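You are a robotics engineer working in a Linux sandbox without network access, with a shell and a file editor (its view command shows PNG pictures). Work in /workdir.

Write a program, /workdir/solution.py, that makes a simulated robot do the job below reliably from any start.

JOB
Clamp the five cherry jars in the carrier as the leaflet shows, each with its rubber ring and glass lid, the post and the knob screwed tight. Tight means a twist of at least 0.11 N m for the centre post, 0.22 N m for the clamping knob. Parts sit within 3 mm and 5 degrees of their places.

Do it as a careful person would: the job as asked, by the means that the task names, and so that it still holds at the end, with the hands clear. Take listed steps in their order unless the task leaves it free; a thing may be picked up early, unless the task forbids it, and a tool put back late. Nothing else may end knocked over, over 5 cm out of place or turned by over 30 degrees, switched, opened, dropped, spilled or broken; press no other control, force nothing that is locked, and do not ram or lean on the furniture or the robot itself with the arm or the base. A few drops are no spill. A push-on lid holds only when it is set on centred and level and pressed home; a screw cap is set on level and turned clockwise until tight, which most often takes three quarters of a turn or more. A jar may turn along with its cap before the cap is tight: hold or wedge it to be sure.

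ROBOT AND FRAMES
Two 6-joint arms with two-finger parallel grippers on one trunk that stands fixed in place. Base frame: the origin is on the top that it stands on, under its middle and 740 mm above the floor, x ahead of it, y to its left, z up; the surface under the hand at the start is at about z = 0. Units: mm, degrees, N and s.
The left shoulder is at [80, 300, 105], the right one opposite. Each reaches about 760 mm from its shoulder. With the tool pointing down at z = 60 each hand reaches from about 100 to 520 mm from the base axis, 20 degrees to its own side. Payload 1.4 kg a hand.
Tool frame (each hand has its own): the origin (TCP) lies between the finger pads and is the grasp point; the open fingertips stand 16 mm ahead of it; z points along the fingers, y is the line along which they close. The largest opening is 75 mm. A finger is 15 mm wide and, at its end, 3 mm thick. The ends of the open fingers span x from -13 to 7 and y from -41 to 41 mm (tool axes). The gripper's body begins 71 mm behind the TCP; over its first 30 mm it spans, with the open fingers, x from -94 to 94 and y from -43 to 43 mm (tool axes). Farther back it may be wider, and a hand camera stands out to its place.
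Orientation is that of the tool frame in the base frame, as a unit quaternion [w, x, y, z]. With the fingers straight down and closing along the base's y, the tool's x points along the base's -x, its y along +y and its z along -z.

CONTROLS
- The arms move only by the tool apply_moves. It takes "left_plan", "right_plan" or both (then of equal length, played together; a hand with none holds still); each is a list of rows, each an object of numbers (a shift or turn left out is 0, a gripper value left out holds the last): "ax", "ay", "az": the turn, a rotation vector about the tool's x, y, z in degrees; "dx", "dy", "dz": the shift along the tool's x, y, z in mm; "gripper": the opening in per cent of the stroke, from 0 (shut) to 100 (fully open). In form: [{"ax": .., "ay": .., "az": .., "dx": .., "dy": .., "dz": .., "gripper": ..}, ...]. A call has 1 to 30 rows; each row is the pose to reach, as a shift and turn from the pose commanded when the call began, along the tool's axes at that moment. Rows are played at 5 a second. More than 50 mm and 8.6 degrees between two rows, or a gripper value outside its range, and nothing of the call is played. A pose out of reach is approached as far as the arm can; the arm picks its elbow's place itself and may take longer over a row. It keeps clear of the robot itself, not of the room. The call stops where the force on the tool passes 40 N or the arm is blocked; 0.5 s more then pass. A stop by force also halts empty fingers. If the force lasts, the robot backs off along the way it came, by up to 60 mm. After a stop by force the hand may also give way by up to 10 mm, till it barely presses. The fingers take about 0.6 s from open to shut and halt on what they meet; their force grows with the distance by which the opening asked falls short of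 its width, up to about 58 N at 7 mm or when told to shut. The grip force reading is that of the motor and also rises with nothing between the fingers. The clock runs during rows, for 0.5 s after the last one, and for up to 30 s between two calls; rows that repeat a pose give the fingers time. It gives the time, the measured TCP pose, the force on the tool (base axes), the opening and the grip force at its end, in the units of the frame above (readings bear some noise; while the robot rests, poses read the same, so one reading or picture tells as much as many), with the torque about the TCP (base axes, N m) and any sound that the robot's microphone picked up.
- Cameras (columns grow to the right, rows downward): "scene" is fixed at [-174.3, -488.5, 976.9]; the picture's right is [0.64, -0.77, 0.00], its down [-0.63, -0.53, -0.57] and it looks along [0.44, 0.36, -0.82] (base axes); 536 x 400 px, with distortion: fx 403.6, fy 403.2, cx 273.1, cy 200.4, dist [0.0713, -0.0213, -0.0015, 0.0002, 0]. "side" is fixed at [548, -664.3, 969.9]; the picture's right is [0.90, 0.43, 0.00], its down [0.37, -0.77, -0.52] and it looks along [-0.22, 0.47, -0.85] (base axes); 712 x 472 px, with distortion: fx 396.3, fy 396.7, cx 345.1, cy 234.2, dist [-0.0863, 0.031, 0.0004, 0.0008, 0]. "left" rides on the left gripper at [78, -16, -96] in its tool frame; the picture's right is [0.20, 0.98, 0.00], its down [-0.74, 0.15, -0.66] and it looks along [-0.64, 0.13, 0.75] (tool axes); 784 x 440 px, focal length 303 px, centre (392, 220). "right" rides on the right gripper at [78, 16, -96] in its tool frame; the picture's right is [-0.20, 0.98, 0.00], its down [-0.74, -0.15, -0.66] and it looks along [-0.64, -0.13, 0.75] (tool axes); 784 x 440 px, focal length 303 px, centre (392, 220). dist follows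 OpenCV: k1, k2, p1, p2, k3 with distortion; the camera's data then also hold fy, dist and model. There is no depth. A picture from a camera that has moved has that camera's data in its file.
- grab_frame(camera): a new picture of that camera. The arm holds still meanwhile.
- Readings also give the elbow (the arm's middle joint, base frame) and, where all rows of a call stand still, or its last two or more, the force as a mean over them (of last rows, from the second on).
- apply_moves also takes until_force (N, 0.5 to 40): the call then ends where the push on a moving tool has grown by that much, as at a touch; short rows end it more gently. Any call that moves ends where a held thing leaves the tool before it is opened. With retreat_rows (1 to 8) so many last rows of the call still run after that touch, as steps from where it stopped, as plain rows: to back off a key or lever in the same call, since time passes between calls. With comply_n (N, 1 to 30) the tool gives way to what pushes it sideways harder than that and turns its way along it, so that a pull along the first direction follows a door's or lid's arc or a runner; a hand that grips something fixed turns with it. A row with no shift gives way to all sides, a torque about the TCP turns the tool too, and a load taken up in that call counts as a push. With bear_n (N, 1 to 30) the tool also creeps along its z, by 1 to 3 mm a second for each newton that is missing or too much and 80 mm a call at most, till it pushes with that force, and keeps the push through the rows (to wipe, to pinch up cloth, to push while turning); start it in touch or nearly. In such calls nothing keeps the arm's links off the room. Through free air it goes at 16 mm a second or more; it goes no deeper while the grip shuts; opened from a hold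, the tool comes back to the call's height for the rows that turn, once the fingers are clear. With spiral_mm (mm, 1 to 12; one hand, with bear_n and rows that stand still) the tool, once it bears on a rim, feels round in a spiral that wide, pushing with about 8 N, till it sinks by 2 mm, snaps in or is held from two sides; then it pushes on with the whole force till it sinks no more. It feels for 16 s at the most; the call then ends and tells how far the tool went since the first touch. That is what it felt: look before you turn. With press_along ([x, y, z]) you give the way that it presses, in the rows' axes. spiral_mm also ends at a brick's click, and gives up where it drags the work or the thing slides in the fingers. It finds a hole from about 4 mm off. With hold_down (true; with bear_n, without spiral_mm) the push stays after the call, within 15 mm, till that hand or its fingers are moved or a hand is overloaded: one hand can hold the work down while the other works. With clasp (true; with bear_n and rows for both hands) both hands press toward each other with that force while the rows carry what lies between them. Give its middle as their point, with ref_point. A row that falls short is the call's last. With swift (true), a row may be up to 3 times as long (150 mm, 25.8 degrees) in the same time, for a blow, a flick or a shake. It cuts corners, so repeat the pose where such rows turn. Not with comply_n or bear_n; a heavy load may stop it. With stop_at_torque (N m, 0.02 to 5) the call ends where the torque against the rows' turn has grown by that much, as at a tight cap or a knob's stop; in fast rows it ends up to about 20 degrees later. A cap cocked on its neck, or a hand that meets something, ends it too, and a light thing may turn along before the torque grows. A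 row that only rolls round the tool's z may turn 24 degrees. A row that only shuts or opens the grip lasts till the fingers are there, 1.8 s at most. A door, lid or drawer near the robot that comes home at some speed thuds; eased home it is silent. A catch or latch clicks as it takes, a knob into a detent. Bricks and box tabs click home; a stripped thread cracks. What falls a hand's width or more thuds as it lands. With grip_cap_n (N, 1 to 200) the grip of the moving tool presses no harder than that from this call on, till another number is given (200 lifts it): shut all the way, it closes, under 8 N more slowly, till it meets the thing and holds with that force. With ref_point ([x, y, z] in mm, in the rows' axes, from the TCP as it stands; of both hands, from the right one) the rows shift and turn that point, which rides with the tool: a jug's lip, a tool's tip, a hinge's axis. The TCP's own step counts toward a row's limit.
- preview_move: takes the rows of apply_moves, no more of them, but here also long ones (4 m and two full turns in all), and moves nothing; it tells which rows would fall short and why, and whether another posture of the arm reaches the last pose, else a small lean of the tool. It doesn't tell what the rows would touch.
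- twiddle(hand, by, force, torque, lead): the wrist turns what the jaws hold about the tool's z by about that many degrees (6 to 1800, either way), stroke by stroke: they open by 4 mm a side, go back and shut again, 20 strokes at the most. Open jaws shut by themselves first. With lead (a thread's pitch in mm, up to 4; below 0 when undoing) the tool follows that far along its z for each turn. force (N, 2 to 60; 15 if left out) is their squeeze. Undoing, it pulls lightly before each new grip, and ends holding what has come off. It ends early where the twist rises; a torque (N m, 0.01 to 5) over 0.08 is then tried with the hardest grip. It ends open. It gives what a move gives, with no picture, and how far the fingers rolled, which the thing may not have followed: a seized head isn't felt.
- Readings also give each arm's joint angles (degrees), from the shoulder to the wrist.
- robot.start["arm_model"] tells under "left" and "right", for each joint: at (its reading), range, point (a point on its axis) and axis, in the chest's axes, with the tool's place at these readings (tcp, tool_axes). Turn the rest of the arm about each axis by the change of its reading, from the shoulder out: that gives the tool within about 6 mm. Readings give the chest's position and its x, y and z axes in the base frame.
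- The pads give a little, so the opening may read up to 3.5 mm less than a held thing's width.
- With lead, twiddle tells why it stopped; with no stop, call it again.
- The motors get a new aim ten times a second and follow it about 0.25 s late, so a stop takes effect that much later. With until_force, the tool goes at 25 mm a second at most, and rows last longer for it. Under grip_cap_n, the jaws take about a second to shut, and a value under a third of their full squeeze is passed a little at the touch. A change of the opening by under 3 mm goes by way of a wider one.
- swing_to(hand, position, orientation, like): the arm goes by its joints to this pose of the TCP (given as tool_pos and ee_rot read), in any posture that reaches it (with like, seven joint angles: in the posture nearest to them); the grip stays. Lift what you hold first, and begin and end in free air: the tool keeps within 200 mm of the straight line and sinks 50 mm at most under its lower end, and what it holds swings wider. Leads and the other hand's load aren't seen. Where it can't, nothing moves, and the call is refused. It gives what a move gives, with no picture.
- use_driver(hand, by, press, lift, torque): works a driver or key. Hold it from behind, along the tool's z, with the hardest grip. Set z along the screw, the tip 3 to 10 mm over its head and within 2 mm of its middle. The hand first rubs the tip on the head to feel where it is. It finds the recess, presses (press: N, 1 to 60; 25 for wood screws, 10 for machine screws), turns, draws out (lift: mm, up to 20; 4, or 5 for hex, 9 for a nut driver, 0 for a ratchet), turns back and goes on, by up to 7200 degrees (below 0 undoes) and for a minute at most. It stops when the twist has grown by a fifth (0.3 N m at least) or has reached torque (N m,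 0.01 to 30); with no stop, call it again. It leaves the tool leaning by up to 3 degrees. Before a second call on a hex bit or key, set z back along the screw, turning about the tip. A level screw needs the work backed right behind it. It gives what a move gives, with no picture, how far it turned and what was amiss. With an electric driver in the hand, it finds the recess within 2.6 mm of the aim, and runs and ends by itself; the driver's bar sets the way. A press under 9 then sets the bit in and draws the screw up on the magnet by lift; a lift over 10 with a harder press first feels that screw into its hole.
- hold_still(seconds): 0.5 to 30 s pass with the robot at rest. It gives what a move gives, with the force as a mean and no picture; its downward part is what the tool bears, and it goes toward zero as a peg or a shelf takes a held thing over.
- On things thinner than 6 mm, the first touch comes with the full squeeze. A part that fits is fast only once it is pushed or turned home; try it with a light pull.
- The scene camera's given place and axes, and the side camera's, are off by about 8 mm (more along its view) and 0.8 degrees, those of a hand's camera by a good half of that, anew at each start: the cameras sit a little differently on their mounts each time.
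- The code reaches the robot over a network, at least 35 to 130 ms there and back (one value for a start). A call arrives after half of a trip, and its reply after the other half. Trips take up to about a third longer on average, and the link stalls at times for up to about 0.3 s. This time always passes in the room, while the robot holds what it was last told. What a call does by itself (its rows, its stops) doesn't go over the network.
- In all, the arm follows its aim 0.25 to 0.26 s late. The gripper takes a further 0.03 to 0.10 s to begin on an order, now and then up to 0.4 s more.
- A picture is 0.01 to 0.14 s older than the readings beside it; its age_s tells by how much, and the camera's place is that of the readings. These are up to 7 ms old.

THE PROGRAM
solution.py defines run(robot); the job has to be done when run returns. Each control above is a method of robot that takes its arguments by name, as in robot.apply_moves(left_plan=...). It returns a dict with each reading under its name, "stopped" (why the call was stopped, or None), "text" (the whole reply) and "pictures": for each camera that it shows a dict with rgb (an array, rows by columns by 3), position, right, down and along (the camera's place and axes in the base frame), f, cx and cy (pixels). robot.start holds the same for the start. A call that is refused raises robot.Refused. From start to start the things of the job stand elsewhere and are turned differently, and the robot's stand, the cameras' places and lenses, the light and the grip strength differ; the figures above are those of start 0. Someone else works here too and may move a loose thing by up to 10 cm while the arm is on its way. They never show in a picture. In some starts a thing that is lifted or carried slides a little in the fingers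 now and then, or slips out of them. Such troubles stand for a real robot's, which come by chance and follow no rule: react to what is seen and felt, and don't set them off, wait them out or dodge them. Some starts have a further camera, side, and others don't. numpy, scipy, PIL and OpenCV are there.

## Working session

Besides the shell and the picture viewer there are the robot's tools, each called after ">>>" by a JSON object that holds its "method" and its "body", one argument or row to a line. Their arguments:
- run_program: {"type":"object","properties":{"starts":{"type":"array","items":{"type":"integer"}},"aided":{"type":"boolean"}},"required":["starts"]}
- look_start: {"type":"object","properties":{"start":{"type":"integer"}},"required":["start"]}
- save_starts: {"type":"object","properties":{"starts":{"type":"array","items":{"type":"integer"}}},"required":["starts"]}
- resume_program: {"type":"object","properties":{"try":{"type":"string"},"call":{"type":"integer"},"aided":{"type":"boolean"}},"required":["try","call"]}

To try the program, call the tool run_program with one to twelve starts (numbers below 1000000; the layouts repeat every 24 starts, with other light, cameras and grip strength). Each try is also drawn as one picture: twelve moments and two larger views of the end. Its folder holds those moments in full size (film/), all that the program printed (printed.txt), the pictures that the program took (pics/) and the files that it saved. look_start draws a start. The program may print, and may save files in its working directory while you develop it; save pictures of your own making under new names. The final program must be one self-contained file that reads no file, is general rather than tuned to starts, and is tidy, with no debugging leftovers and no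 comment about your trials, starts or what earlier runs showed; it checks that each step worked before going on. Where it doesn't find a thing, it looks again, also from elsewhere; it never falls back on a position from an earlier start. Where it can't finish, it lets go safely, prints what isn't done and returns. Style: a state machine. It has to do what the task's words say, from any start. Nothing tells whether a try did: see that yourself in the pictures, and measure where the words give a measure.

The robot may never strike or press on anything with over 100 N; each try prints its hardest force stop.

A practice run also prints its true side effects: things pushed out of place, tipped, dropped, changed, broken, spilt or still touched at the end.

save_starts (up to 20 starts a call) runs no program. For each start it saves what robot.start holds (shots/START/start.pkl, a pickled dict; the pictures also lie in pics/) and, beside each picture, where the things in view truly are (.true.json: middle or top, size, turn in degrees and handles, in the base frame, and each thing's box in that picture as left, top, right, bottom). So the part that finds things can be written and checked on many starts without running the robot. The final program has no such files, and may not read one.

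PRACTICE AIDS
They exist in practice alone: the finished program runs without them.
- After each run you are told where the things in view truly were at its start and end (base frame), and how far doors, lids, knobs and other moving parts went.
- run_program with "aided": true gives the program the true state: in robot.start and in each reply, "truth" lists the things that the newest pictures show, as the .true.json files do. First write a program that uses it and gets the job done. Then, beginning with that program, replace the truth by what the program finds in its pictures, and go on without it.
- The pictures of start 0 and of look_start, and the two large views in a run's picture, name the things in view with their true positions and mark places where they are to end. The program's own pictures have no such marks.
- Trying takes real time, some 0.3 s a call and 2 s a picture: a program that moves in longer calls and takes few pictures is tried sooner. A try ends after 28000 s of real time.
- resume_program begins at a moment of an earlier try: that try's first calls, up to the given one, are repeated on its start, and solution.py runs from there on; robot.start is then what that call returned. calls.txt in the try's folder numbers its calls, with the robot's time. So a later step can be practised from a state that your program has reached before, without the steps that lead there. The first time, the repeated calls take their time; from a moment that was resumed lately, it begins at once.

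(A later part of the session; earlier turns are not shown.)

```bash
cd /workdir && cat src/j_job.py | head -420
```

```text
# ---------------------------------------------------------------- the job

# The leaflet's steps, with the height of each part on its holder.
STEPS = {"post": 6.3, "jar": 8., "ring": 65.5, "lid": 67.5, "star": 88.6, "washer": 112.4, "knob": 122.4}
# For the screwed parts: the twist to reach, and the height above their places under which the thread has begun.
TORQUES, THREADS = {"post": .18, "knob": .33}, {"post": 7.2, "knob": 9.2}
SURVEY = np.array([(25, -12, 78, 70, 0, 0), (22, 0, 95, 80, -45, 90), (0, 15, 75, 82, -45, 90), (-6, -16, 104, 83, 10, 85),
                   (-30, 8, 85, 82, -45, 90), (-58, -3, 95, 83, -42, 90), (-88, 12, 72, 82, -40, 105),
                   (-45, -18, 104, 83, -10, -85), (-6, 15, 78, 81, 44, -105)], float)
LOOKOUTS = [(x, y) for y in (0, 200, -200, 400, -400) for x in (220, 400)] + [(120, 140), (120, -140)]
PATIENCE, PECKS, TURNS = 90, 6, 10


def places_for(scene, kind):
    """The places of a kind that are still empty."""
    carrier, raised = scene.one("carrier"), shift(z=STEPS[kind])
    if kind == "jar":
        places = [Place(carrier, raised @ turn(Z, angle) @ shift(POCKET_RADIUS)) for angle in FIVE]
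    else:
        places = [Place(holder, raised) for holder in (scene.all("jar") if kind in ("ring", "lid") else [carrier])]
    return [place for place in places
            if not any(thing.placed and norm(thing.at - place.pose[:3, 3]) < 20 for thing in scene.all(kind))]


def offset_of(thing, place):
    """How far a thing is from its place: sideways, above, in tilt and in the turn that counts."""
    local = inv(place.pose) @ thing.pose
    period = 360 / len(turns_of(thing.kind))
    return np.array([norm(local[:2, 3]), local[2, 3], tilt_of(local), abs(wrap(yaw_of(local), period)) * (period > YAW_STEP)])


def sits(thing, place):
    """Whether a part is in its place, or for a screwed part on its thread."""
    limits = [3, 3 + THREADS.get(thing.kind, 0), 5, 180 if thing.kind == "ring" else 4.5]
    return thing.parent is place.holder and thing.credit > .5 and (np.abs(offset_of(thing, place)) < limits).all()


def doubt_of(thing):
    """Covariance of a step that a thing may have made unnoticed."""
    kind, yaw = thing.kind, 10 * bool(PERIOD[thing.kind])
    if isinstance(thing.parent, Arm):
        pads = adjoint(inv(thing.local) @ shift(z=GRIPS[kind].depth))
        sigma = [1.5, .4, 1.5, 1, 2 if kind == "knob" else 5, 4 if kind == "ring" else 1]
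        return pads @ np.diag(np.square(sigma)) @ pads.T + np.diag([0, 0, 3. ** 2, 0, 0, 0])
    if thing.parent is None:
        return thing.noise(np.add(flat(7, yaw), [0, 0, 2, 3, 3, 0] if kind == "ring" else 0))
    return thing.noise([0, 0, 1, 0, 0, yaw] if thing.placed else [2.5, 2.5, 3, 6, 6, yaw])


class State(Enum):
    SURVEY = "survey"
    CHOOSE = "choose"
    SEARCH = "search"
    APPROACH = "approach"
    GRASP = "grasp"
    CARRY = "carry"
    SEAT = "seat"
    HOOK = "hook"
    RELEASE = "release"
    CHECK = "check"
    STRADDLE = "straddle"
    TIGHTEN = "tighten"
    TWIST = "twist"
    RECOVER = "recover"
    FINISH = "finish"


class Job:
    """The state machine: each state's method does its step and returns the next state."""

    def __init__(self, robot):
        self.scene = Scene()
        self.body = Body(robot, self.scene)
        self.arm = self.thing = self.grasp_pose = self.place = self.stroke = None
        self.turn, self.patience, self.mishaps, self.searches = 0., PATIENCE, 0, 0
        self.tight, self.twisted = set(), []

    def run(self, state=State.SURVEY):
        while state:
            self.patience -= 1
            try:
                state = self.step(state)
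            except Trouble as trouble:
                print(f"Trouble in the step '{state.value}': {trouble}")
                state = None if state is State.FINISH else State.RECOVER if self.patience > -30 else State.FINISH
        for kind in STEPS:
            if not self.scene.one("carrier") or places_for(self.scene, kind) or kind in TORQUES.keys() - self.tight:
                print(f"Not done: {kind}")

    def step(self, state):
        return getattr(self, state.value)()

    # ------------------------------------------------------------ shared moves

    def use(self, arm):
        """Make an arm the working one; the other is parked."""
        if self.arm not in (arm, None):
            self.body.travel(self.arm, PARKED[self.arm.hand])
        self.arm = arm

    def look(self, *wanted):
        """Take a picture with the working arm; wanted things are also sought a little off their places."""
        arm, scene = self.arm, self.scene
        picture = scene.picture_of(arm, self.body.shoot(arm))
        scene.follow(arm, picture, {thing: doubt_of(thing) for thing in wanted if thing})
        scene.refind(arm, picture)

    def holds(self):
        """Whether the gap between the fingers is that of the part."""
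        width = GRIPS[self.thing.kind].width
        return max(width - 5, 2) < self.arm.gap < width + 3

    def watch(self):
        """Look at the held part and at the carrier."""
        self.look(self.thing, self.scene.one("carrier"))
        if not self.holds():
            raise Trouble(f"the {self.thing.kind} is not in the hand")

    def taking(self, height=0.):
        """Tool pose for the planned grasp, or so far above it."""
        return shift(z=height) @ resting(self.thing.pose) @ self.grasp_pose

    def placing(self, height=0.):
        """Tool pose that has the held thing in its place, or so far above it."""
        return shift(z=height) @ landing(self.thing.kind, self.place, turn(Z, self.turn) @ inv(self.thing.local))

    def highest(self, pose_at, low, high):
        """The posture at the greatest height that leaves the arm some room."""
        qs = self.arm.joints_for(pose_at(np.linspace(high, low, 6)))
        room = np.minimum(joint_room(qs), Room(self.scene, self.arm).clearance(qs) / 2)
        return qs[np.argmax(room > min(3, room.max() - .01))]

    def lower(self, aim, heights):
        """Go down by stages to these heights over aim, till something is in the way; returns how far short the hand stayed."""
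        arm, bore = self.arm, self.arm.bears
        for stage, height in enumerate(heights):
            self.body.glide(arm, shift(z=height - heights[stage - 1]) @ arm.pose if stage else shift(z=height) @ aim, 4)
            short = arm.pose[2, 3] - aim[2, 3] - height
            if short + (arm.bears - bore) / 2 > 3.5:
                break
        return max(short, 0)

    @property
    def mouth(self):
        return GRIPS[self.thing.kind].mouth * (self.place.holder is not None)

    # ------------------------------------------------------------ states

    def survey(self):
        scene, body, shots = self.scene, self.body, []
        for hand, arm in scene.arms.items():
            body.sweep(arm, np.array([arm.q[0], -5, 72, 70, 0, 0]))
            body.sweep(arm, PARKED[hand])
        for hand, arm in scene.arms.items():
            for q in SURVEY:
                body.sweep(arm, MIRRORED[hand] * q)
                shots.append((arm, arm.q, body.shoot(arm)))
            body.sweep(arm, PARKED[hand])
        frontal = shots[::len(SURVEY)]
        scene.survey([shot for i, shot in enumerate(shots) if i % len(SURVEY)] + frontal)
        body.take(body.reply)
        return State.CHOOSE

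    def choose(self):
        """Find the first step that is not done, and a way to do it."""
        scene = self.scene
        if self.patience < 0:
            return State.FINISH
        if scene.one("stand") and not scene.one("post"):
            scene.add("post", shift(z=7), [.7, .7, .5, 1, 1, 17], scene.one("stand")).credit = 1
        self.thing = scene.one("carrier")
        if self.thing is None or scene.missed("carrier"):
            return State.SEARCH
        for kind in STEPS:
            for thing, place in product(scene.all(kind), places_for(scene, kind)):
                if sits(thing, place):
                    thing.placed, self.patience, self.searches = True, PATIENCE, 0
            places = places_for(scene, kind)
            if places:
                break
            if kind in TORQUES and kind not in self.tight:
                self.thing = scene.one(kind)
                return State.STRADDLE
            if kind == "ring" and not any(lid.placed for lid in scene.all("lid")):
                for ring in scene.all(kind):
                    if ring.placed and abs(yaw_of(ring.local)) > 3.5 and self.twisted.count(ring) < 3:
                        self.twisted.append(ring)
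                        self.thing = ring.parent
                        return State.STRADDLE
        else:
            return State.FINISH
        things = [thing for thing in scene.all(kind) if not thing.placed and thing not in scene.missed(kind)]
        if not things:
            self.thing = next(iter(scene.missed(kind)), None)
            return State.SEARCH
        for thing in things:
            if any(thing.parent is place.holder for place in places):
                things, places = [thing], [min(places, key=lambda place: offset_of(thing, place)[0])]
                break
        plan = plan_for(scene, things, places)
        if plan is None:
            self.thing = things[0]
            return State.SEARCH
        self.use(plan.arm)
        self.thing, self.grasp_pose, self.place = plan.thing, plan.grasp, plan.place
        return State.APPROACH

    def search(self):
        """Look from one more place: round where the thing was last, then all over the table."""
        spots = LOOKOUTS
        if self.thing:
            spots = [self.thing.at[:2] + polar(60 * bool(i), 120 * i) for i in range(4)] + spots
        arm, posture = lookout(self.scene, spots[self.searches % len(spots)], 137 * self.searches)
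        self.searches += 1
        self.use(arm)
        self.body.travel(arm, posture)
        self.look(self.thing)
        return State.CHOOSE

    def approach(self):
        thing, planned = self.thing, self.thing.pose
        over = GRIPS[thing.kind].over
        for short in (90, 0):
            self.body.travel(self.arm, self.highest(self.taking, over, over + 15), short, approach_gap(thing.kind))
            self.look(thing)
            change = difference(thing.pose, planned)
            if thing.credit < .5 or norm(change[:3]) > 12 or abs(change[5]) > 12:
                return State.CHOOSE
        return State.GRASP

    def grasp(self):
        body, arm, thing, grip = self.body, self.arm, self.thing, GRIPS[self.thing.kind]
        planned = thing.at
        for height in (grip.over / 2.5, 0):
            body.glide(arm, self.taking(height), 8)
            self.look(thing)
            if thing.credit < .5 or norm(thing.at - planned) > 8:
                raise Trouble(f"the {thing.kind} is not where it was")
        body.settle(arm, self.taking(), 1.3)
        body.grip(arm, 0, grip.force)
        if not self.holds():
            raise Trouble(f"the fingers missed the {thing.kind}")
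        local = inv(arm.pose) @ thing.pose
        local[1, 3] += .8 * (inv(self.grasp_pose)[1, 3] - local[1, 3])
        thing.put(local, [2.5, .8, .8, 2, 1.5, 6] if thing.kind == "ring" else [1, .4, .8, .7, 1.5, 5 * bool(PERIOD[thing.kind])], arm)
        arm.held, self.mishaps = thing, 0
        body.rise(arm, grip.lift)
        self.watch()
        return State.CARRY

    def carry(self):
        body, arm, thing, place = self.body, self.arm, self.thing, self.place
        hover, planned, turns = self.mouth + HOVER, place.pose, turns_of(thing.kind)
        table = place_merits(self.scene, arm, thing, place, turn(Z, turns) @ inv(thing.local))
        if not table.any():
            raise Trouble(f"the {thing.kind} cannot be put down as it is held")
        self.turn = turns[table.argmax()]
        for short in (90, 0):
            body.travel(arm, self.highest(self.placing, hover, hover + 20), short)
            self.watch()
            if norm(place.pose[:3, 3] - planned[:3, 3]) > 12:
                return State.CARRY
        body.glide(arm, self.placing(hover), 6)
        self.watch()
        return State.HOOK if thing.kind == "ring" and self.mouth else State.SEAT

    def hook(self):
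        """Lower a ring with its far side round the neck, and draw it back against the glass."""
        body, arm = self.body, self.arm
        outward = (fingertip(self.placing()) - self.place.pose[:3, 3]) / WALL * [1, 1, 0]
        body.glide(arm, shift(*-1.2 * outward) @ self.placing(4), 4)
        self.watch()
        body.glide(arm, shift(*-1.2 * outward) @ self.placing(.3), 3)
        body.glide(arm, shift(*1.3 * outward) @ self.placing(), 2)
        return State.RELEASE

    def seat(self):
        """Lower the part; where it lands on a rim or jams, lift it, aim anew and try again."""
        body, arm, thing, place, mouth = self.body, self.arm, self.thing, self.place, self.mouth
        screwed = mouth and thing.kind in THREADS
        heights = [mouth - 4] if screwed else np.linspace(-1.5, mouth - 3.5, 1 + int((mouth + 2) / 4.5))[::-1]
        for peck in range(PECKS):
            aside = shift(*polar(.7 * (peck > 1), 137 * peck))
            body.glide(arm, aside @ self.placing(mouth + 2), 4)
            body.settle(arm, aside @ self.placing(mouth + 2), .9, 1)
            short = self.lower(aside @ self.placing(), heights)
            self.watch()
            sideways, above, tilt, _ = offset_of(thing, place)
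            if screwed:
                down = above + max(sideways - 1, 0) < THREADS[thing.kind] + .1 * peck
            else:
                down = above < min(mouth / 2 or 8, 6) and (sideways < 3 or not mouth)
            if down and tilt < 4 and not thing.strayed:
                if short > 2 and not screwed:
                    body.glide(arm, shift(z=short - 1) @ arm.pose)
                return State.RELEASE
            body.glide(arm, shift(z=short + max(mouth + 4 - above, 3)) @ arm.pose, 5)
            self.watch()
        raise Trouble(f"the {thing.kind} does not go on")

    def release(self):
        body, arm, thing, place = self.body, self.arm, self.thing, self.place
        body.grip(arm, release_gap(thing.kind))
        local, yaw_sigma = inv(place.pose) @ thing.pose, 3 * bool(PERIOD[thing.kind])
        if place.holder is None:
            at, sigma = [*local[:2, 3], 0], flat(2, yaw_sigma)
        elif thing.kind in THREADS:
            at, sigma = [0, 0, local[2, 3]], [.1, .1, 1, .2, .2, yaw_sigma]
        else:
            at, sigma = [0, 0, 0], [.6, .6, .4, .2, .2, yaw_sigma]
        thing.put(place.local @ upright(at, yaw_of(local) * bool(PERIOD[thing.kind])), sigma, place.holder)
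        arm.held = None
        body.rise(arm, GRIPS[thing.kind].over)
        return State.CHECK

    def check(self):
        """See where the part has come to rest."""
        self.look(self.thing)
        if not self.thing.seen:
            self.body.rise(self.arm, 35)
            self.look(self.thing)
        return State.CHOOSE

    def turning(self, yaw, height=0.):
        """Tool pose at a yaw about the part that is turned, or so far above it."""
        return shift(z=height) @ upright(self.thing.at) @ turn(Z, yaw) @ self.stroke.grasp

    def first_yaw(self):
        """Where the next stroke begins: as far back as may be, on the post's flats, or midway for a jar."""
        first = self.stroke.first
        if self.thing.kind == "jar":
            return (first + self.stroke.last) / 2
        return first - (first - yaw_of(self.thing.pose) - 30) % 60 * (self.thing.kind == "post")

    def straddle(self):
        body, thing = self.body, self.thing
        self.stroke = stroke_for(self.scene, thing)
        if self.stroke.merit <= 0:
            raise Trouble(f"no hand can turn the {thing.kind}")
        self.use(self.stroke.arm)
        over, yaw = GRIPS[thing.kind].over, self.first_yaw()
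        body.travel(self.arm, self.highest(lambda height: self.turning(yaw, height), .6 * over, over + 10), 0, approach_gap(thing.kind))
        self.look(thing)
        body.glide(self.arm, self.turning(yaw, 5), 8)
        self.look(thing)
        return State.TIGHTEN if thing.kind in TORQUES else State.TWIST

    def swing(self, start, end, press, step):
        """Rows that take the hand round the part."""
        return paced(self.arm.hand, self.arm.joints_for(self.turning(np.linspace(start, end, 25), -press)), step)

    def tighten(self):
        """Stroke by stroke, till the twist rises again at once in a fresh grip."""
        body, arm, thing, kind = self.body, self.arm, self.thing, self.thing.kind
        risen, yaw, total = False, self.first_yaw(), 0
        while total < 360 * TURNS:
            body.glide(arm, self.turning(yaw))
            body.settle(arm, self.turning(yaw), 2, 1)
            body.grip(arm, 0, 40)
            if abs(arm.gap - GRIPS[kind].width) > 4:
                raise Trouble(f"the fingers missed the {kind}")
            before = yaw_of(arm.pose @ inv(self.stroke.grasp))
            rows = self.swing(yaw, self.stroke.last, 1.5, 12 if risen else 40)
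            stopped = body.attempt(arm, rows, stop_at_torque=TORQUES[kind])
            turned = (before - yaw_of(arm.pose @ inv(self.stroke.grasp)) + 30) % 360 - 30
            total += max(turned, 45)
            thing.local = thing.local @ turn(Z, -turned)
            thing.loosen([0, 0, .4, 0, 0, 5 * bool(PERIOD[kind])])
            thing.parent.loosen(flat(1, .7))
            body.grip(arm, release_gap(kind))
            self.look(thing, thing.parent)
            again, risen = risen and turned < 25, "torque" in (stopped or "")
            if risen and again and thing.local[2, 3] < STEPS[kind] + 4:
                self.tight.add(kind)
                self.patience = PATIENCE
                body.rise(arm, GRIPS[kind].over)
                return State.CHOOSE
            reached, yaw = yaw - turned, self.first_yaw()
            body.play(arm, self.swing(reached, yaw, 0, 40))
        self.patience -= 30
        raise Trouble(f"the {kind} does not get tight")

    def twist(self):
        """Turn a jar in its pocket till its ring's tab points outward."""
        body, arm, ring, yaw = self.body, self.arm, self.twisted[-1], self.first_yaw()
        body.glide(arm, self.turning(yaw))
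        body.settle(arm, self.turning(yaw), 1.3)
        body.grip(arm, 0, 20)
        before = yaw_of(arm.pose @ inv(self.stroke.grasp))
        body.play(arm, self.swing(yaw, np.clip(yaw - yaw_of(ring.local), self.stroke.last, self.stroke.first), 0, 15))
        ring.local = turn(Z, yaw_of(arm.pose @ inv(self.stroke.grasp)) - before) @ ring.local
        ring.loosen(flat(.3, 2))
        body.grip(arm, release_gap("jar"))
        body.rise(arm, GRIPS["jar"].over)
        self.look(ring)
        return State.CHOOSE

    def recover(self):
        """Get clear; go on with the part if it is still in the hand, else let go and see how things stand."""
        body, arm, thing = self.body, self.arm, self.thing
        if arm is None:
            return State.FINISH
        self.mishaps += 1
        if arm.held and self.holds():
            body.rise(arm, self.mouth + 12 if offset_of(thing, self.place)[0] < 20 else 12)
            self.look(thing)
            if self.mishaps > 1 or self.patience < 0:
                self.place = halfway_stop(self.scene, arm, thing) or self.place
            return State.CARRY
        body.grip(arm, arm.gap + 10)
        if arm.held:
            arm.held, thing.credit = None, 0
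            thing.put(upright([*thing.at[:2], 0], yaw_of(thing.pose)), unplaced(thing.kind))
        body.rise(arm, 45)
        self.look()
        return State.CHOOSE

    def finish(self):
```

```bash
cd /workdir && tail -n +420 src/j_job.py; cat src/a_kin.py src/c_parts.py
```

```text
    def finish(self):
        """Set down what is still held, and leave the hands clear."""
        body, arm = self.body, self.arm
        if arm and arm.held:
            way = arm.joints_for(shift(z=np.linspace(0, -arm.held.at[2] - 5, 20)) @ arm.pose)
            body.attempt(arm, paced(arm.hand, np.vstack([arm.q, way[joint_room(way) > 0]]), 5), until_force=10)
            body.grip(arm, arm.gap + 10)
            arm.held.put(arm.held.pose, flat(5))
            arm.held = None
            body.rise(arm, 60)
        self.use(None)


def run(robot):
    Job(robot).run()
"""Clamp five cherry jars in their carrier: post, jars, rings, lids, star, washer, knob.

Units are mm and degrees; poses are 4x4 matrices in the base frame unless said otherwise.
"""
from enum import Enum
from itertools import product
from typing import NamedTuple

import cv2
import numpy as np
from scipy.sparse.csgraph import dijkstra
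from scipy.spatial.transform import Rotation

# ---------------------------------------------------------------- poses

UP = np.array([0., 0., 1.])
X, Y, Z = 0, 1, 2


def turn(axis, angle):
    """Pose (or stack of poses) that turns about a coordinate axis."""
    a = np.radians(angle)
    i, j = (axis + 1) % 3, (axis + 2) % 3
    T = np.tile(np.eye(4), np.shape(a) + (1, 1))
    T[..., i, i] = T[..., j, j] = np.cos(a)
    T[..., j, i] = np.sin(a)
    T[..., i, j] = -np.sin(a)
    return T


def shift(x=0., y=0., z=0.):
    """Pose (or stack of poses) that shifts."""
    p = np.stack(np.broadcast_arrays(x, y, z), -1)
    T = np.tile(np.eye(4), p.shape[:-1] + (1, 1))
    T[..., :3, 3] = p
    return T


def pose_of(v):
    """Pose from a shift and a rotation vector."""
    T = shift(*v[:3])
    T[:3, :3] = cv2.Rodrigues(np.radians(np.asarray(v[3:], float)))[0]
    return T


def vector_of(T):
    """Shift and rotation vector of a pose."""
    return np.concatenate([T[..., :3, 3], Rotation.from_matrix(T[..., :3, :3]).as_rotvec(degrees=True)], -1)


def inv(T):
    return np.linalg.inv(T)


def apply(T, points):
    return points @ np.swapaxes(T[..., :3, :3], -1, -2) + T[..., None, :3, 3]


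def nudged(T, v):
    """Pose T shifted and turned about its own origin by v, in the outer axes."""
    out = pose_of(np.r_[0, 0, 0, v[3:]]) @ T
    out[:3, 3] = T[:3, 3] + v[:3]
    return out


def difference(A, B):
    """The v for which nudged(B, v) is A."""
    v = vector_of(A @ inv(B))
    v[..., :3] = A[..., :3, 3] - B[..., :3, 3]
    return v


def adjoint(T):
    """Matrix that takes a small step in T's axes into the outer axes."""
    A = np.kron(np.eye(2), T[:3, :3])
    A[:3, 3:] = np.radians(np.cross(T[:3, 3], T[:3, :3].T).T)
    return A


def norm(v):
    return np.linalg.norm(v, axis=-1)


def wrap(angle, period=360.):
    return (angle + period / 2) % period - period / 2


def polar(radius, angle):
    return radius * np.array([np.cos(np.radians(angle)), np.sin(np.radians(angle))])


def bearing(v):
    return np.degrees(np.arctan2(v[..., 1], v[..., 0]))


def yaw_of(T):
    return bearing(T[..., :3, 0])


def tilt_of(T):
    return np.degrees(np.arccos(np.clip(T[..., 2, 2], -1, 1)))


def upright(p, yaw=0.):
    return shift(*p) @ turn(Z, yaw)


# ---------------------------------------------------------------- arm kinematics

SIDE = {"left": 1, "right": -1}
OTHER = {"left": "right", "right": "left"}
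DOWN = turn(Y, 180)
WRIST_TO_TCP = np.array([44., 0., 166.3])
UPPER_ARM, FOREARM, WRIST_LINK = 264., np.array([245., 60.]), 74.
Q_LOW = np.array([-140., -85., 8., -88., -88., -118.])
Q_HIGH = np.array([140., 115., 172., 88., 88., 118.])
CAMERA = pose_of([78.2, 16.2, -96.5, -29.501, -36.25, 96.817])


def base_of(hand):
    return np.array([60., 300. * SIDE[hand], 105.])


def joints_of(hand, reading):
    """The six joint angles, signed as for the right arm."""
    m = -SIDE[hand]
    return np.array([m * reading[0], reading[1], reading[3], reading[4], m * (reading[5] - 90), m * reading[6]])


def links(hand, q):
    """Frames of the six joints and of the tool."""
    q = np.asarray(q, float)
    frames = [shift(*base_of(hand)) @ turn(Z, q[..., 0])]
    frames.append(frames[-1] @ shift(20) @ turn(Y, q[..., 1]))
    frames.append(frames[-1] @ shift(z=UPPER_ARM) @ turn(Y, q[..., 2] - 90))
    frames.append(frames[-1] @ shift(FOREARM[0], 0, FOREARM[1]) @ turn(Y, q[..., 3] - 90))
    frames.append(frames[-1] @ shift(z=-WRIST_LINK) @ turn(X, -q[..., 4]))
    frames.append(frames[-1] @ turn(Z, -q[..., 5]))
    frames.append(frames[-1] @ DOWN @ shift(*WRIST_TO_TCP))
    return frames


def forward(hand, q):
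    return links(hand, q)[-1]


def inverse(hand, T):
    """Joint angles for a tool pose (or a stack of them); NaN where it is too far."""
    w = T[..., :3, 3] - T[..., :3, :3] @ WRIST_TO_TCP - base_of(hand)
    q1 = bearing(w)
    M = turn(Z, -q1) @ T @ DOWN
    q5 = np.arcsin(np.clip(M[..., 1, 2], -1, 1))
    q6 = -np.arctan2(M[..., 1, 0], M[..., 1, 1])
    pitch = np.arctan2(M[..., 0, 2], M[..., 2, 2])
    out = np.hypot(w[..., 0], w[..., 1]) - 20 + WRIST_LINK * np.sin(pitch)
    up = w[..., 2] + WRIST_LINK * np.cos(pitch)
    fore = norm(FOREARM)
    c = (out ** 2 + up ** 2 - UPPER_ARM ** 2 - fore ** 2) / (2 * UPPER_ARM * fore)
    elbow = np.arccos(np.where(np.abs(c) < 1, c, np.nan))
    q2 = np.arctan2(out, up) - np.arctan2(fore * np.sin(elbow), UPPER_ARM + fore * np.cos(elbow))
    q3 = elbow + np.arctan2(FOREARM[1], FOREARM[0])
    return np.degrees(np.stack([np.radians(q1), q2, q3, pitch + np.pi - q2 - q3, q5, q6], -1))


def joint_room(q):
    """Degrees to the nearest joint limit; a nearly stretched elbow counts as one."""
    room = np.minimum((q - Q_LOW).min(-1), (Q_HIGH - q).min(-1))
    return np.nan_to_num(np.minimum(room, q[..., 2] - 30), nan=-99.)


# ---------------------------------------------------------------- the parts, each in a frame at the middle of its underside

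FIVE = np.arange(5) * 72.
POCKET_RADIUS, RACK_HEIGHT = 66., 16.
POCKETS = polar(POCKET_RADIUS, FIVE).T

SOLIDS = {
    "carrier": [Tube(103, 0, 8, step=5), Tube(3.7, 8, 14.2)] + [Tube(32.1, 8, 22, 29, at, 4) for at in POCKETS],
    "jar": [Filling(25.6, 4, 61.2), Filling(19.5, 61.2, 70), Glass(28, 0, 65), Glass(22.2, 65, 72.5)],
    "ring": [Tube(28.5, 0, 3, 23), Prism(bar(26.5, 37.5, 11.7), 0, 3, 1.5)],
    "lid": [Tube(28.4, .7, 13)],
    "star": [Tube(14.05, 4.3, 24, 4.5)] + [Prism(bar(10, POCKET_RADIUS, 13.8, angle), 4.3, 6.7, 5) for angle in FIVE]
            + [Tube(11.8, 1.5, 6.8, 0, at, 3) for at in POCKETS],
    "washer": [Tube(12, 0, 10, 4.1, step=1.5)],
    "knob": [Tube(18.2, 12.7, 24, step=2), Tube(10.7, 0, 12.7, step=2)],
    "stand": [Tube(27.8, 0, 7), Tube(20, 7, 24, 11.7)],
    "post": [Prism(polar(10.5, np.arange(0, 360, 60)).T, 0, 79), Tube(3.65, 79, 123.7, step=2)],
}
# Upright columns (x, y, radius, top) that cover each kind.
COLUMNS = {
    "carrier": [(0, 0, 103, 8), (0, 0, 4, 14.5)] + [(*at, 32.5, 22) for at in POCKETS],
    "jar": [(0, 0, 28, 66), (0, 0, 22.5, 75)],
    "ring": [(0, 0, 28.5, 3), (32, 0, 7.5, 3)],
    "lid": [(0, 0, 28.5, 13)],
    "star": [(0, 0, 14, 24)] + [(*polar(r, angle), width, 7) for angle in FIVE
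                                for r, width in ((24, 7), (36, 7), (48, 7), (66, 11.5))],
    "washer": [(0, 0, 12, 10)],
    "knob": [(0, 0, 18.5, 24)],
    "stand": [(0, 0, 28, 7), (0, 0, 20, 24)],
    "post": [(0, 0, 10.5, 79), (0, 0, 5, 124)],
}
RADIUS = {kind: max(np.hypot(x, y) + radius for x, y, radius, _ in columns) for kind, columns in COLUMNS.items()}
RADIUS["ring"] = 29.
HEIGHT = {kind: max(column[3] for column in columns) for kind, columns in COLUMNS.items()}
COUNT = {kind: 5 if kind in ("jar", "ring", "lid") else 1 for kind in SOLIDS}
# The turn after which a kind looks the same again; 0 for round ones.
PERIOD = dict.fromkeys(SOLIDS, 0) | {"carrier": 72, "ring": 360, "star": 72, "post": 60}
# How much less sharp than usual a kind's outline is, and how much later than its nearness suggests it is measured.
VAGUE = {"jar": 2, "stand": 2, "lid": 1.5, "post": 1.5, "knob": 1.5, "star": 1.3}
TRICKY = {"post": 4, "jar": 2, "stand": 2, "knob": 1.5, "washer": 1.5}
```

```bash
cd /workdir && cat src/g_room.py src/i_grasp.py
```

```text
# ---------------------------------------------------------------- keeping clear of the room

OPEN, SPILLING = 75., 22.
# Sections of a finger: place along the tool, rear edge, thickness.
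FINGER_SECTIONS = [(16, -4.4, 2.8), (9, -11, 4), (2, -17, 5), (-5, -23, 6.3), (-11, -29, 7.4), (-24, -40, 12.5),
                   (-36, -53, 17.5), (-48, -70, 22.5), (-60, -94, 24.3), (-72, -94, 24.3)]
FINGER = np.array([[x, y, z] for z, rear, thick in FINGER_SECTIONS
                   for x in np.linspace(rear, 7, 2 + int((7 - rear) / 13)) for y in (0, thick)])
BODY_BALLS = np.array([[x, y, -86, 15] for x in (-78, -55, -32, -9) for y in (-32, 0, 32)]
                      + [[-44, 0, z, 36] for z in (-112, -140, -166)])
CAMERA_BALLS = np.array([[x, y, -11, 13] for x in (-12, 12) for y in (-12, 12)] + [[0, 34, -22, 11], [0, 58, -30, 11]])
# The robot's mast, and each arm's foot with the plate under it, as columns.
TRUNK = np.array([[0, 0, 50, 50], [-5, 0, 38, 110], [-30, 0, 35, 1500]]
                 + [[60, 300 * side + y, 43, 10 if y else 130] for side in (1, -1) for y in (-65, 0, 65)], float)
# The robot keeps these balls of its right hand out of these rods (joint that carries it, two ends, radius).
GUARDED_FINGER = np.array([[-5, -1, -5, 23], [-5, 15, -57, 25], [-75, 10, -64, 29]])
GUARDED_HAND = np.array([[-58, 0, -85, 53], [90, 19, -116, 19], [63, 17, -107, 20]])
GUARDS = [(None, (60, -370, 35), (59, -225, 34), 35), (None, (-31, -7, 0), (-80, -17, 61), 82),
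          (None, (-13, -1, 77), (-202, -11, 476), 34), (0, (-5, 0, -37), (17, 7, -6), 40),
          (1, (-15, 2, 7), (-36, -20, 259), 57)]
MIRRORED = {"right": np.ones(6), "left": np.array([-1., 1, 1, 1, -1, -1])}
PARKED = {hand: signs * [-45, -15, 80, 70, 0, 0] for hand, signs in MIRRORED.items()}


def hand_balls(hand):
    """Balls (centre and radius, tool frame) that cover a gripper's body and camera."""
    return np.vstack([BODY_BALLS, np.c_[apply(nominal_mount(hand), CAMERA_BALLS[:, :3]), CAMERA_BALLS[:, 3]]])


def arm_balls(arm, q):
    """Centres and radii of balls that cover an arm, fingers aside."""
    frames = arm.true_links(q)
    shoulder, elbow, wrist = (frame[..., None, :3, 3] for frame in frames[1:4])
    hand = hand_balls(arm.hand)
    along = np.array([0, .25, .5, .75, 1])[:, None]
    centres = [apply(frames[6], hand[:, :3]), frames[4][..., None, :3, 3], elbow + (wrist - elbow) * along,
               shoulder + (elbow - shoulder) * along[2:4]]
    return np.concatenate(centres, -2), np.r_[hand[:, 3], 42, 52, 38, 38, 38, 48, 42, 42]


def to_guards(hand, qs, gap):
    """How far a hand is from where the robot would stop it for meeting its own body."""
    frames, finger = links("right", qs * MIRRORED[hand]), GUARDED_FINGER + [0, gap / 2, 0, 0]
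    balls, distances = np.vstack([finger, finger * [1, -1, 1, 1], GUARDED_HAND]), []
    for joint, start, end, radius in GUARDS:
        centres = apply(frames[6] if joint is None else inv(frames[joint]) @ frames[6], balls[:, :3]) - start
        rod = np.subtract(end, start)
        along = np.clip(centres @ rod / (rod @ rod), 0, 1)
        distances.append(norm(centres - along[..., None] * rod) - balls[:, 3] - radius)
    return np.min(distances, (0, -1))


def finger_points(gap):
    return np.vstack([(FINGER + [0, gap / 2, 0]) * [1, side, 1] for side in (1, -1)])


def skin(kind):
    """Points on the rims of a kind's columns."""
    return np.array([[*(polar(radius, angle) + [x, y]), z] for x, y, radius, top in COLUMNS[kind]
                     for angle in np.linspace(0, 360, 3 + int(radius / 2.5), endpoint=False)
                     for z in np.linspace(0, top, 1 + int(top / 30 + .75))])


def columns_of(kind, pose):
    """Upright columns (x, y, radius, top) that cover a thing at this pose."""
    if tilt_of(pose) > 12:
        points = apply(pose, skin(kind))
        return np.c_[points[:, :2], np.full(len(points), 5), points[:, 2]]
    columns = np.array(COLUMNS[kind], float)
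    tops = apply(pose, columns[:, [0, 1, 3]])
    return np.c_[tops[:, :2], columns[:, 2], tops[:, 2]]


def to_columns(points, columns):
    """Distance from each point to the nearest column."""
    low, high = np.nanmin(points, (0, 1)) - 110, np.nanmax(points, (0, 1)) + 110
    near = ((columns[:, :2] + columns[:, 2:3] > low[:2]) & (columns[:, :2] - columns[:, 2:3] < high[:2])).all(1)
    x, y, radius, top = columns[near & (columns[:, 3] > low[2])].T.astype(np.float32)
    points = points.astype(np.float32)
    out = np.hypot(points[..., :1] - x, points[..., 1:2] - y) - radius
    over = points[..., 2:] - top
    return np.where((out > 0) & (over > 0), np.hypot(out, over), np.maximum(out, over)).min(-1, initial=110)


class Room:
    """What one arm has to keep clear of while the other is parked.

    Fingers and load may touch the snug things, and then the table too.
    """

    def __init__(self, scene, arm, gap=None, snug=(), gone=(), empty=False):
        self.arm, self.snug, self.gap = arm, bool(snug), arm.gap if gap is None else gap
        self.points = finger_points(self.gap)
        load = None if empty else arm.held
        self.level = load.local if load and load.kind == "jar" else None
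        if load:
            self.points = np.vstack([self.points, apply(load.local, skin(load.kind))])
        things = [thing for thing in scene.things if thing.kind in COLUMNS and thing is not arm.held and thing not in gone]
        columns = {thing: columns_of(thing.kind, thing.pose) for thing in things}
        other = scene.arms[OTHER[arm.hand]]
        self.everything = np.vstack([TRUNK, scene.rack, *columns.values()])
        self.others = np.vstack([TRUNK, scene.rack[:0 if snug else None], *[columns[thing] for thing in things if thing not in snug]])
        self.leaflet, self.wall = scene.leaflet, scene.wall()
        centres, radii = arm_balls(other, PARKED[other.hand])
        fingers = apply(other.true_pose(PARKED[other.hand]), np.array([[-10., 0, -25]]))
        self.other_arm = np.vstack([centres, fingers]), np.r_[radii, 60]

    def to_furniture(self, points):
        distance = self.wall - points[..., 0]
        if self.leaflet is not None:
            distance = np.minimum(distance, to_easel(self.leaflet, points))
        centres, radii = self.other_arm
        near = norm(centres - points.mean(-2, keepdims=True)).min(0) < 450
        if near.any():
            apart = norm(points[..., ::3, None, :] - centres[near]) - radii[near] - 25
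            distance[..., ::3] = np.minimum(distance[..., ::3], apart.min(-1))
        return distance

    def clearance(self, qs):
        """Least distance to anything for each set of joint angles; far below zero beyond the joints' range."""
        qs = np.reshape(qs, (-1, 6))
        result, valid = np.full(len(qs), -99.), joint_room(qs) > 0
        if valid.any():
            centres, radii = arm_balls(self.arm, qs[valid])
            body = np.minimum.reduce([to_columns(centres, self.everything), centres[..., 2],
                                      self.to_furniture(centres)]) - radii
            points = apply(self.arm.true_pose(qs[valid]), self.points)
            tips = np.minimum.reduce([to_columns(points, self.others), points[..., 2] + 50 * self.snug,
                                      self.to_furniture(points)])
            result[valid] = np.minimum.reduce([body.min(1), tips.min(1), to_guards(self.arm.hand, qs[valid], self.gap) + 1])
        return result

    def levelled(self, qs):
        """The same postures, but with a held jar as upright as the joints allow."""
        if self.level is None:
            return qs
        load = self.arm.true_pose(qs) @ self.level
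        level = self.arm.joints_for(shift(*load[:, :3, 3].T) @ turn(Z, yaw_of(load)) @ inv(self.level))
        return np.clip(np.where(np.isfinite(level).all(1, keepdims=True), level, qs), Q_LOW + 1.5, Q_HIGH - 1.5)

    def slant(self, qs):
        """Tilt of a held jar."""
        return np.zeros(len(qs)) if self.level is None else tilt_of(self.arm.true_pose(qs) @ self.level)

    def headroom(self, qs, ends):
        """Height of fingers and load over a jar that might stand anywhere but near the ends of the way."""
        poses = self.arm.true_pose(qs)
        away = norm(poses[:, None, :2, 3] - self.arm.true_pose(ends)[:, :2, 3]).min(1)
        return apply(poses, self.points)[..., 2].min(1) + 15 - np.clip(away - 30, 0, HEIGHT["jar"])

    def line(self, a, b):
        qs = np.linspace(a, b, 3 + int(effort(a, b) / 14))
        qs[1:-1] = self.levelled(qs[1:-1])
        return qs

    def vias(self, a, b, count):
        """Postures to pass through: above and beside both ends, and high ones between them."""
        rng = np.random.default_rng(count)
        steps = np.array([[0, 0, z] for z in (15, 35, 60, 95)]
                         + [[*polar(r, angle), z] for angle in range(0, 360, 45) for r, z in ((60, 10), (110, 45))])
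        near = [self.arm.joints_for(shift(*steps.T) @ self.arm.true_pose(q)) for q in (a, b)]
        between = a + (b - a) * rng.uniform(0, 1, (count, 1)) + rng.normal(0, 1, (count, 6)) * [14, 16, 14, 14, 10, 20]
        between = np.clip(between - [0, 12, 0, 4, 0, 0], Q_LOW + 4, Q_HIGH - 4)
        qs = np.vstack(near + [self.levelled(between)])
        clear = self.clearance(qs) * (joint_room(qs) > 1) * (self.slant(qs) < SPILLING)
        return qs[(clear > 15) | (clear > 3) & (np.arange(len(qs)) < 2 * len(steps))]

    def route(self, a, b):
        """Postures from a to b with as much room as a short way allows, or None. Ways are checked only as needed."""
        least = min(5, *(self.clearance([a, b]) - 1.5))
        for count in (30, 120):
            nodes = np.vstack([a, b, self.vias(a, b, count)])
            cost, checked = effort(nodes[:, None], nodes[None]) * 1.25 + 25, set()
            while len(checked) < 5 * count:
                total, previous = dijkstra(cost, indices=1, return_predecessors=True)
                if not np.isfinite(total[0]):
                    break
                path = [0]
                while path[-1] != 1:
                    path.append(previous[path[-1]])
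                fresh = [edge for edge in zip(path, path[1:]) if edge not in checked]
                if not fresh:
                    return np.vstack([a] + [self.line(nodes[i], nodes[j])[1:] for i, j in zip(path, path[1:])])
                for i, j in fresh:
                    qs = self.line(nodes[i], nodes[j])
                    clear, high, slant = self.clearance(qs), self.headroom(qs, nodes[:2]), self.slant(qs)
                    risk = 12 * np.exp(-np.maximum(clear, 0) / 9) + 2 * ramp(high, 35, 0) + (slant / 8) ** 2
                    price = effort(nodes[i], nodes[j]) * (1 + risk.mean()) + 25
                    cost[i, j] = cost[j, i] = price if clear[1:-1].min() > least and slant[1:-1].max() < SPILLING else np.inf
                    checked.add((i, j))
        return None


def effort(a, b):
    """About how far the hand's parts travel between two postures."""
    return norm((a - b) * [7, 7, 6, 4, 3, 2])


# ---------------------------------------------------------------- choosing grasps

class Grip(NamedTuple):
    width: float    # of the part between the pads
    tip: float      # height of the lowest fingertip over the part's underside
    depth: float    # where along the fingers the part's axis crosses the pads
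    force: float
    over: float     # height of the hand above its grasp before it comes down
    lift: float     # straight up after the grasp
    mouth: float    # height above its place at which the part first meets what it fits on


GRIPS = {"post": Grip(18.5, 55, 3, 200, 25, 26, 8.7),
         "jar": Grip(56, 36, 4, 40, 48, 25, 14),
         "ring": Grip(5.5, -.8, 14.5, 10, 25, 20, 8),
         "lid": Grip(56.6, 2.5, 11, 25, 28, 20, 7),
         "star": Grip(27, 8, 8, 40, 32, 20, 37.4),
         "washer": Grip(24, 2, 11.5, 25, 28, 20, 18),
         "knob": Grip(35.5, 10, 8, 40, 30, 20, 9.5)}
HOVER, ASKEW = 6., 4.5
YAW_STEP = 7.2
YAWS, PITCHES = np.arange(0, 360, YAW_STEP), np.array([-20., -10, 0, 8, 16, 24, 31, 38, 45, 52])
# A ring is held by its wall, and hooked over a jar's neck at a slant.
WALL, SLANT, NECK = 25.75, 8., 10.


class Place(NamedTuple):
    """Where a part is to be put, in the frame of its holder (None for a halfway stop on the table)."""
    holder: Thing
    local: np.ndarray

    @property
    def pose(self):
        return self.local if self.holder is None else self.holder.pose @ self.local


class Plan(NamedTuple):
    merit: float
    arm: Arm
    thing: Thing
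    grasp: np.ndarray
    place: Place


def grasp_of(kind, yaw, pitch, aside=0.):
    """Tool pose in a part's frame: the pads stay upright while the hand leans forward by pitch."""
    grip, (cosine, sine) = GRIPS[kind], polar(1, pitch)
    ahead = .06 * pitch
    height = grip.tip + (16 - grip.depth) * cosine + np.maximum((7 - ahead) * sine, (-4.4 - ahead) * sine)
    return turn(Z, yaw) @ shift(0, aside, height) @ turn(Y, -pitch) @ DOWN @ shift(-ahead, 0, -grip.depth)


def all_grasps(kind):
    """Table of grasps, with a column for each yaw."""
    return np.vstack([grasp_of(kind, *np.meshgrid(YAWS, PITCHES), aside) for aside in ((WALL, -WALL) if kind == "ring" else (0,))])


def fingertip(grasps):
    return apply(grasps, np.array([[0, 0, 15.]]))[..., 0, :]


def steadiness(kind):
    """Upright grasps are the surest."""
    return 1 / (1 + (tilt_of(all_grasps(kind) @ DOWN) / 35) ** 2)


def yaw_merits(kind):
    """The fingers go on the post's flats, and well away from a ring's tab, which should stay in view."""
    if kind == "ring":
        away = np.abs(bearing(fingertip(all_grasps(kind))))
        hidden = (apply(inv(all_grasps(kind)), TAB_SPOTS[:, :3])[..., 0].mean(-1) < 0) & (away < 165)
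        return (away > 36) * (1 - .1 * (away < 140)) * (1 - .2 * hidden)
    return 1 - .5 * (np.abs(wrap(YAWS - 30, 60)) > 12) * (kind == "post")


def landing(kind, place, grasps):
    """Tool poses that leave a part at a place; a ring's far side hangs low while the fingers are just over the neck."""
    if kind != "ring" or place.holder is None:
        return place.pose @ grasps
    towards = turn(Z, bearing(fingertip(grasps)))
    slanted = towards @ shift(WALL) @ turn(Y, -SLANT) @ shift(-WALL) @ inv(towards) @ grasps
    return place.pose @ shift(z=NECK - apply(slanted, finger_points(GRIPS[kind].width))[..., 2].min(-1)) @ slanted


def turns_of(kind):
    """The turns with which a part is equally right in its place."""
    return {"ring": YAWS[:1], "star": YAWS[::10]}.get(kind, YAWS)


def approach_gap(kind):
    return min(GRIPS[kind].width + (14 if kind == "ring" else 24), OPEN)


def release_gap(kind):
    return GRIPS[kind].width + 10


def resting(pose):
    """The pose in which a thing is grasped: upright, unless it is clearly askew."""
    return pose if tilt_of(pose) > ASKEW else upright(pose[:3, 3], yaw_of(pose))


def merits(room, tools, heights):
    """How well, from 0 to 1, the arm fits at each tool pose and so far above it."""
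    qs = room.arm.joints_for(shift(z=np.array(heights, float))[:, None] @ tools.reshape(-1, 4, 4))
    slack = joint_room(qs).min(0)
    result, reached = np.zeros(len(slack)), (slack > 1.5) & (effort(qs[..., None, :], room.arm.barred) > 35).all((0, 2))
    if reached.any():
        clear = room.clearance(qs[:, reached]).reshape(len(heights), -1).min(0)
        result[reached] = (clear > 1.5) * (1 - np.exp(-np.abs(clear) / 8)) * (1 - np.exp(-slack[reached] / 4))
    return result.reshape(tools.shape[:-2])


def room_at(scene, arm, thing, pose, gap):
    """The room around a hand that takes or leaves a thing at a pose."""
    snug = [other for other in scene.things
            if other is thing or other.parent is not thing and norm((other.at - pose[:3, 3])[:2]) < 15]
    return Room(scene, arm, gap, snug, gone=[thing], empty=True)


def pick_merits(scene, arm, thing, pose):
    grip, room = GRIPS[thing.kind], room_at(scene, arm, thing, pose, approach_gap(thing.kind))
    tools = resting(pose) @ all_grasps(thing.kind)
    return merits(room, tools, (0, grip.lift, grip.over)) * (fingertip(tools)[..., 2] >= np.percentile(fingertip(tools)[..., 2], 70) if thing.kind == "ring" and tilt_of(pose) > ASKEW else 1)


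def place_merits(scene, arm, thing, place, grasps):
    top = HOVER + 2 + GRIPS[thing.kind].mouth * (place.holder is not None)
    room = room_at(scene, arm, thing, place.pose, release_gap(thing.kind))
    return merits(room, landing(thing.kind, place, grasps), (0, top / 2, top))


def best_turn(kind, table):
    """A table of grasp merits at a place, given that the part may be turned as suits the grasp."""
    return np.max([np.roll(table, -round(angle / YAW_STEP), 1) for angle in turns_of(kind)], 0)


def best_plan(table, arm, thing, place):
    index = np.unravel_index(table.argmax(), table.shape)
    return Plan(table[index], arm, thing, all_grasps(thing.kind)[index], place)


def free_spots(scene, thing, target):
    """A few bare spots on the table that suit the arms nearest to a thing and to its target."""
    grid = np.reshape(np.meshgrid(np.arange(130., 450, 20), np.arange(-460., 461, 20), [0.]), (3, -1)).T
    columns = np.vstack([TRUNK, scene.rack] + [columns_of(other.kind, other.pose) for other in scene.things if other is not thing])
    room = np.minimum(to_columns(grid[None], columns)[0], to_easel(scene.leaflet, grid)) - RADIUS[thing.kind]
    cost = 400 * np.exp(-room / 25)
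    for point in (thing.at, target):
        base = min(map(base_of, SIDE), key=lambda base: norm(base - point))
        cost += np.abs(norm((grid - base)[:, :2]) - 300)
    for _ in range(4):
        best = cost.argmin()
        if room[best] > 12:
            yield grid[best]
        cost[norm(grid - grid[best]) < 90] = np.inf


def relay_plan(scene, thing, picks, seats):
    """The best way to bring a thing to a spot on the table from where it can go on to its place."""
    kind, plans = thing.kind, []
    for spot in free_spots(scene, thing, scene.one("carrier").at):
        there = {arm: pick_merits(scene, arm, thing, upright(spot)) for arm in picks}
        for steps, yaw in enumerate(YAWS[:len(YAWS) // len(turns_of(kind))]):
            turned = {arm: np.roll(table, -steps, 1) for arm, table in there.items()}
            onward = max((turned[arm] * yaw_merits(kind) * seats[arm]).max() for arm in seats)
            plans += [best_plan(picks[arm] * best_turn(kind, turned[arm]) * steadiness(kind) ** .2 * onward * (.1 if kind == "post" else .55),
                                arm, thing, Place(None, upright(spot, yaw))) for arm in picks]
    return plans


def plan_for(scene, things, places):
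    """Arm, thing and grasp for the hardest of some places, or None."""
    kind, arms = things[0].kind, scene.arms.values()
    choices = [{arm: steadiness(kind) * best_turn(kind, place_merits(scene, arm, things[0], place, all_grasps(kind)))
                for arm in arms} for place in places]
    place, seats = min(zip(places, choices), key=lambda choice: max(table.max() for table in choice[1].values()))
    picks = {thing: {arm: pick_merits(scene, arm, thing, thing.pose) * yaw_merits(kind) for arm in arms} for thing in things}
    plans = [best_plan(picks[thing][arm] * seats[arm], arm, thing, place) for thing in things for arm in arms]
    if max(plan.merit for plan in plans) < .5:
        thing = max(things, key=lambda thing: max((table * steadiness(kind)).max() for table in picks[thing].values()))
        plans += relay_plan(scene, thing, picks[thing], seats)
    plan = max(plans, key=lambda plan: plan.merit)
    return plan if plan.merit > 0 else None


def halfway_stop(scene, arm, thing):
    """The best spot on the table to put a thing down as it is held, or None."""
    places = [Place(None, upright(spot, yaw)) for spot in free_spots(scene, thing, scene.one("carrier").at) for yaw in YAWS[::5]]
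    worth = [place_merits(scene, arm, thing, place, inv(thing.local)) for place in places]
    return places[np.argmax(worth)] if any(worth) else None


def lookout(scene, spot, yaw):
    """Arm and posture that show a spot on the table from above, if may be with the hand at this yaw."""
    tools = shift(*spot) @ all_grasps("jar") @ shift(z=-130)
    liking = steadiness("jar") * (2 + np.cos(np.radians(YAWS - yaw)))
    tables = {arm: merits(Room(scene, arm), tools, [0]) * liking for arm in scene.arms.values()}
    arm = max(tables, key=lambda arm: tables[arm].max())
    return arm, arm.joints_for(tools.reshape(-1, 4, 4)[tables[arm].argmax()])


class Stroke(NamedTuple):
    """How an arm turns a part on the spot: its grasp, and the hand's yaws at which a stroke may begin and end."""
    merit: float
    arm: Arm
    grasp: np.ndarray
    first: float
    last: float


def stroke_for(scene, thing):
    """The arm and lean that give the longest stroke."""
    kind, strokes = thing.kind, []
    for arm in scene.arms.values():
        room = room_at(scene, arm, thing, thing.pose, release_gap(kind) + 4)
        table = merits(room, upright(thing.at) @ all_grasps(kind), (-2 * (kind == "knob"), 0))
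        entry = merits(room, upright(thing.at) @ all_grasps(kind), (GRIPS[kind].over * .6,)) > 0
        for steps in range(3, 28):
            window = np.min([np.roll(table, step, 1) for step in range(steps + 1)], 0) * entry
            worth = np.minimum(window, .45) * steadiness(kind) * (steps if kind == "knob" else min(steps, 9) + steps / 2)
            pitch, yaw = np.unravel_index(worth.argmax(), worth.shape)
            strokes.append(Stroke(worth.max(), arm, grasp_of(kind, 0., PITCHES[pitch]), YAWS[yaw], YAWS[yaw] - steps * YAW_STEP))
    return max(strokes, key=lambda stroke: stroke.merit)
```

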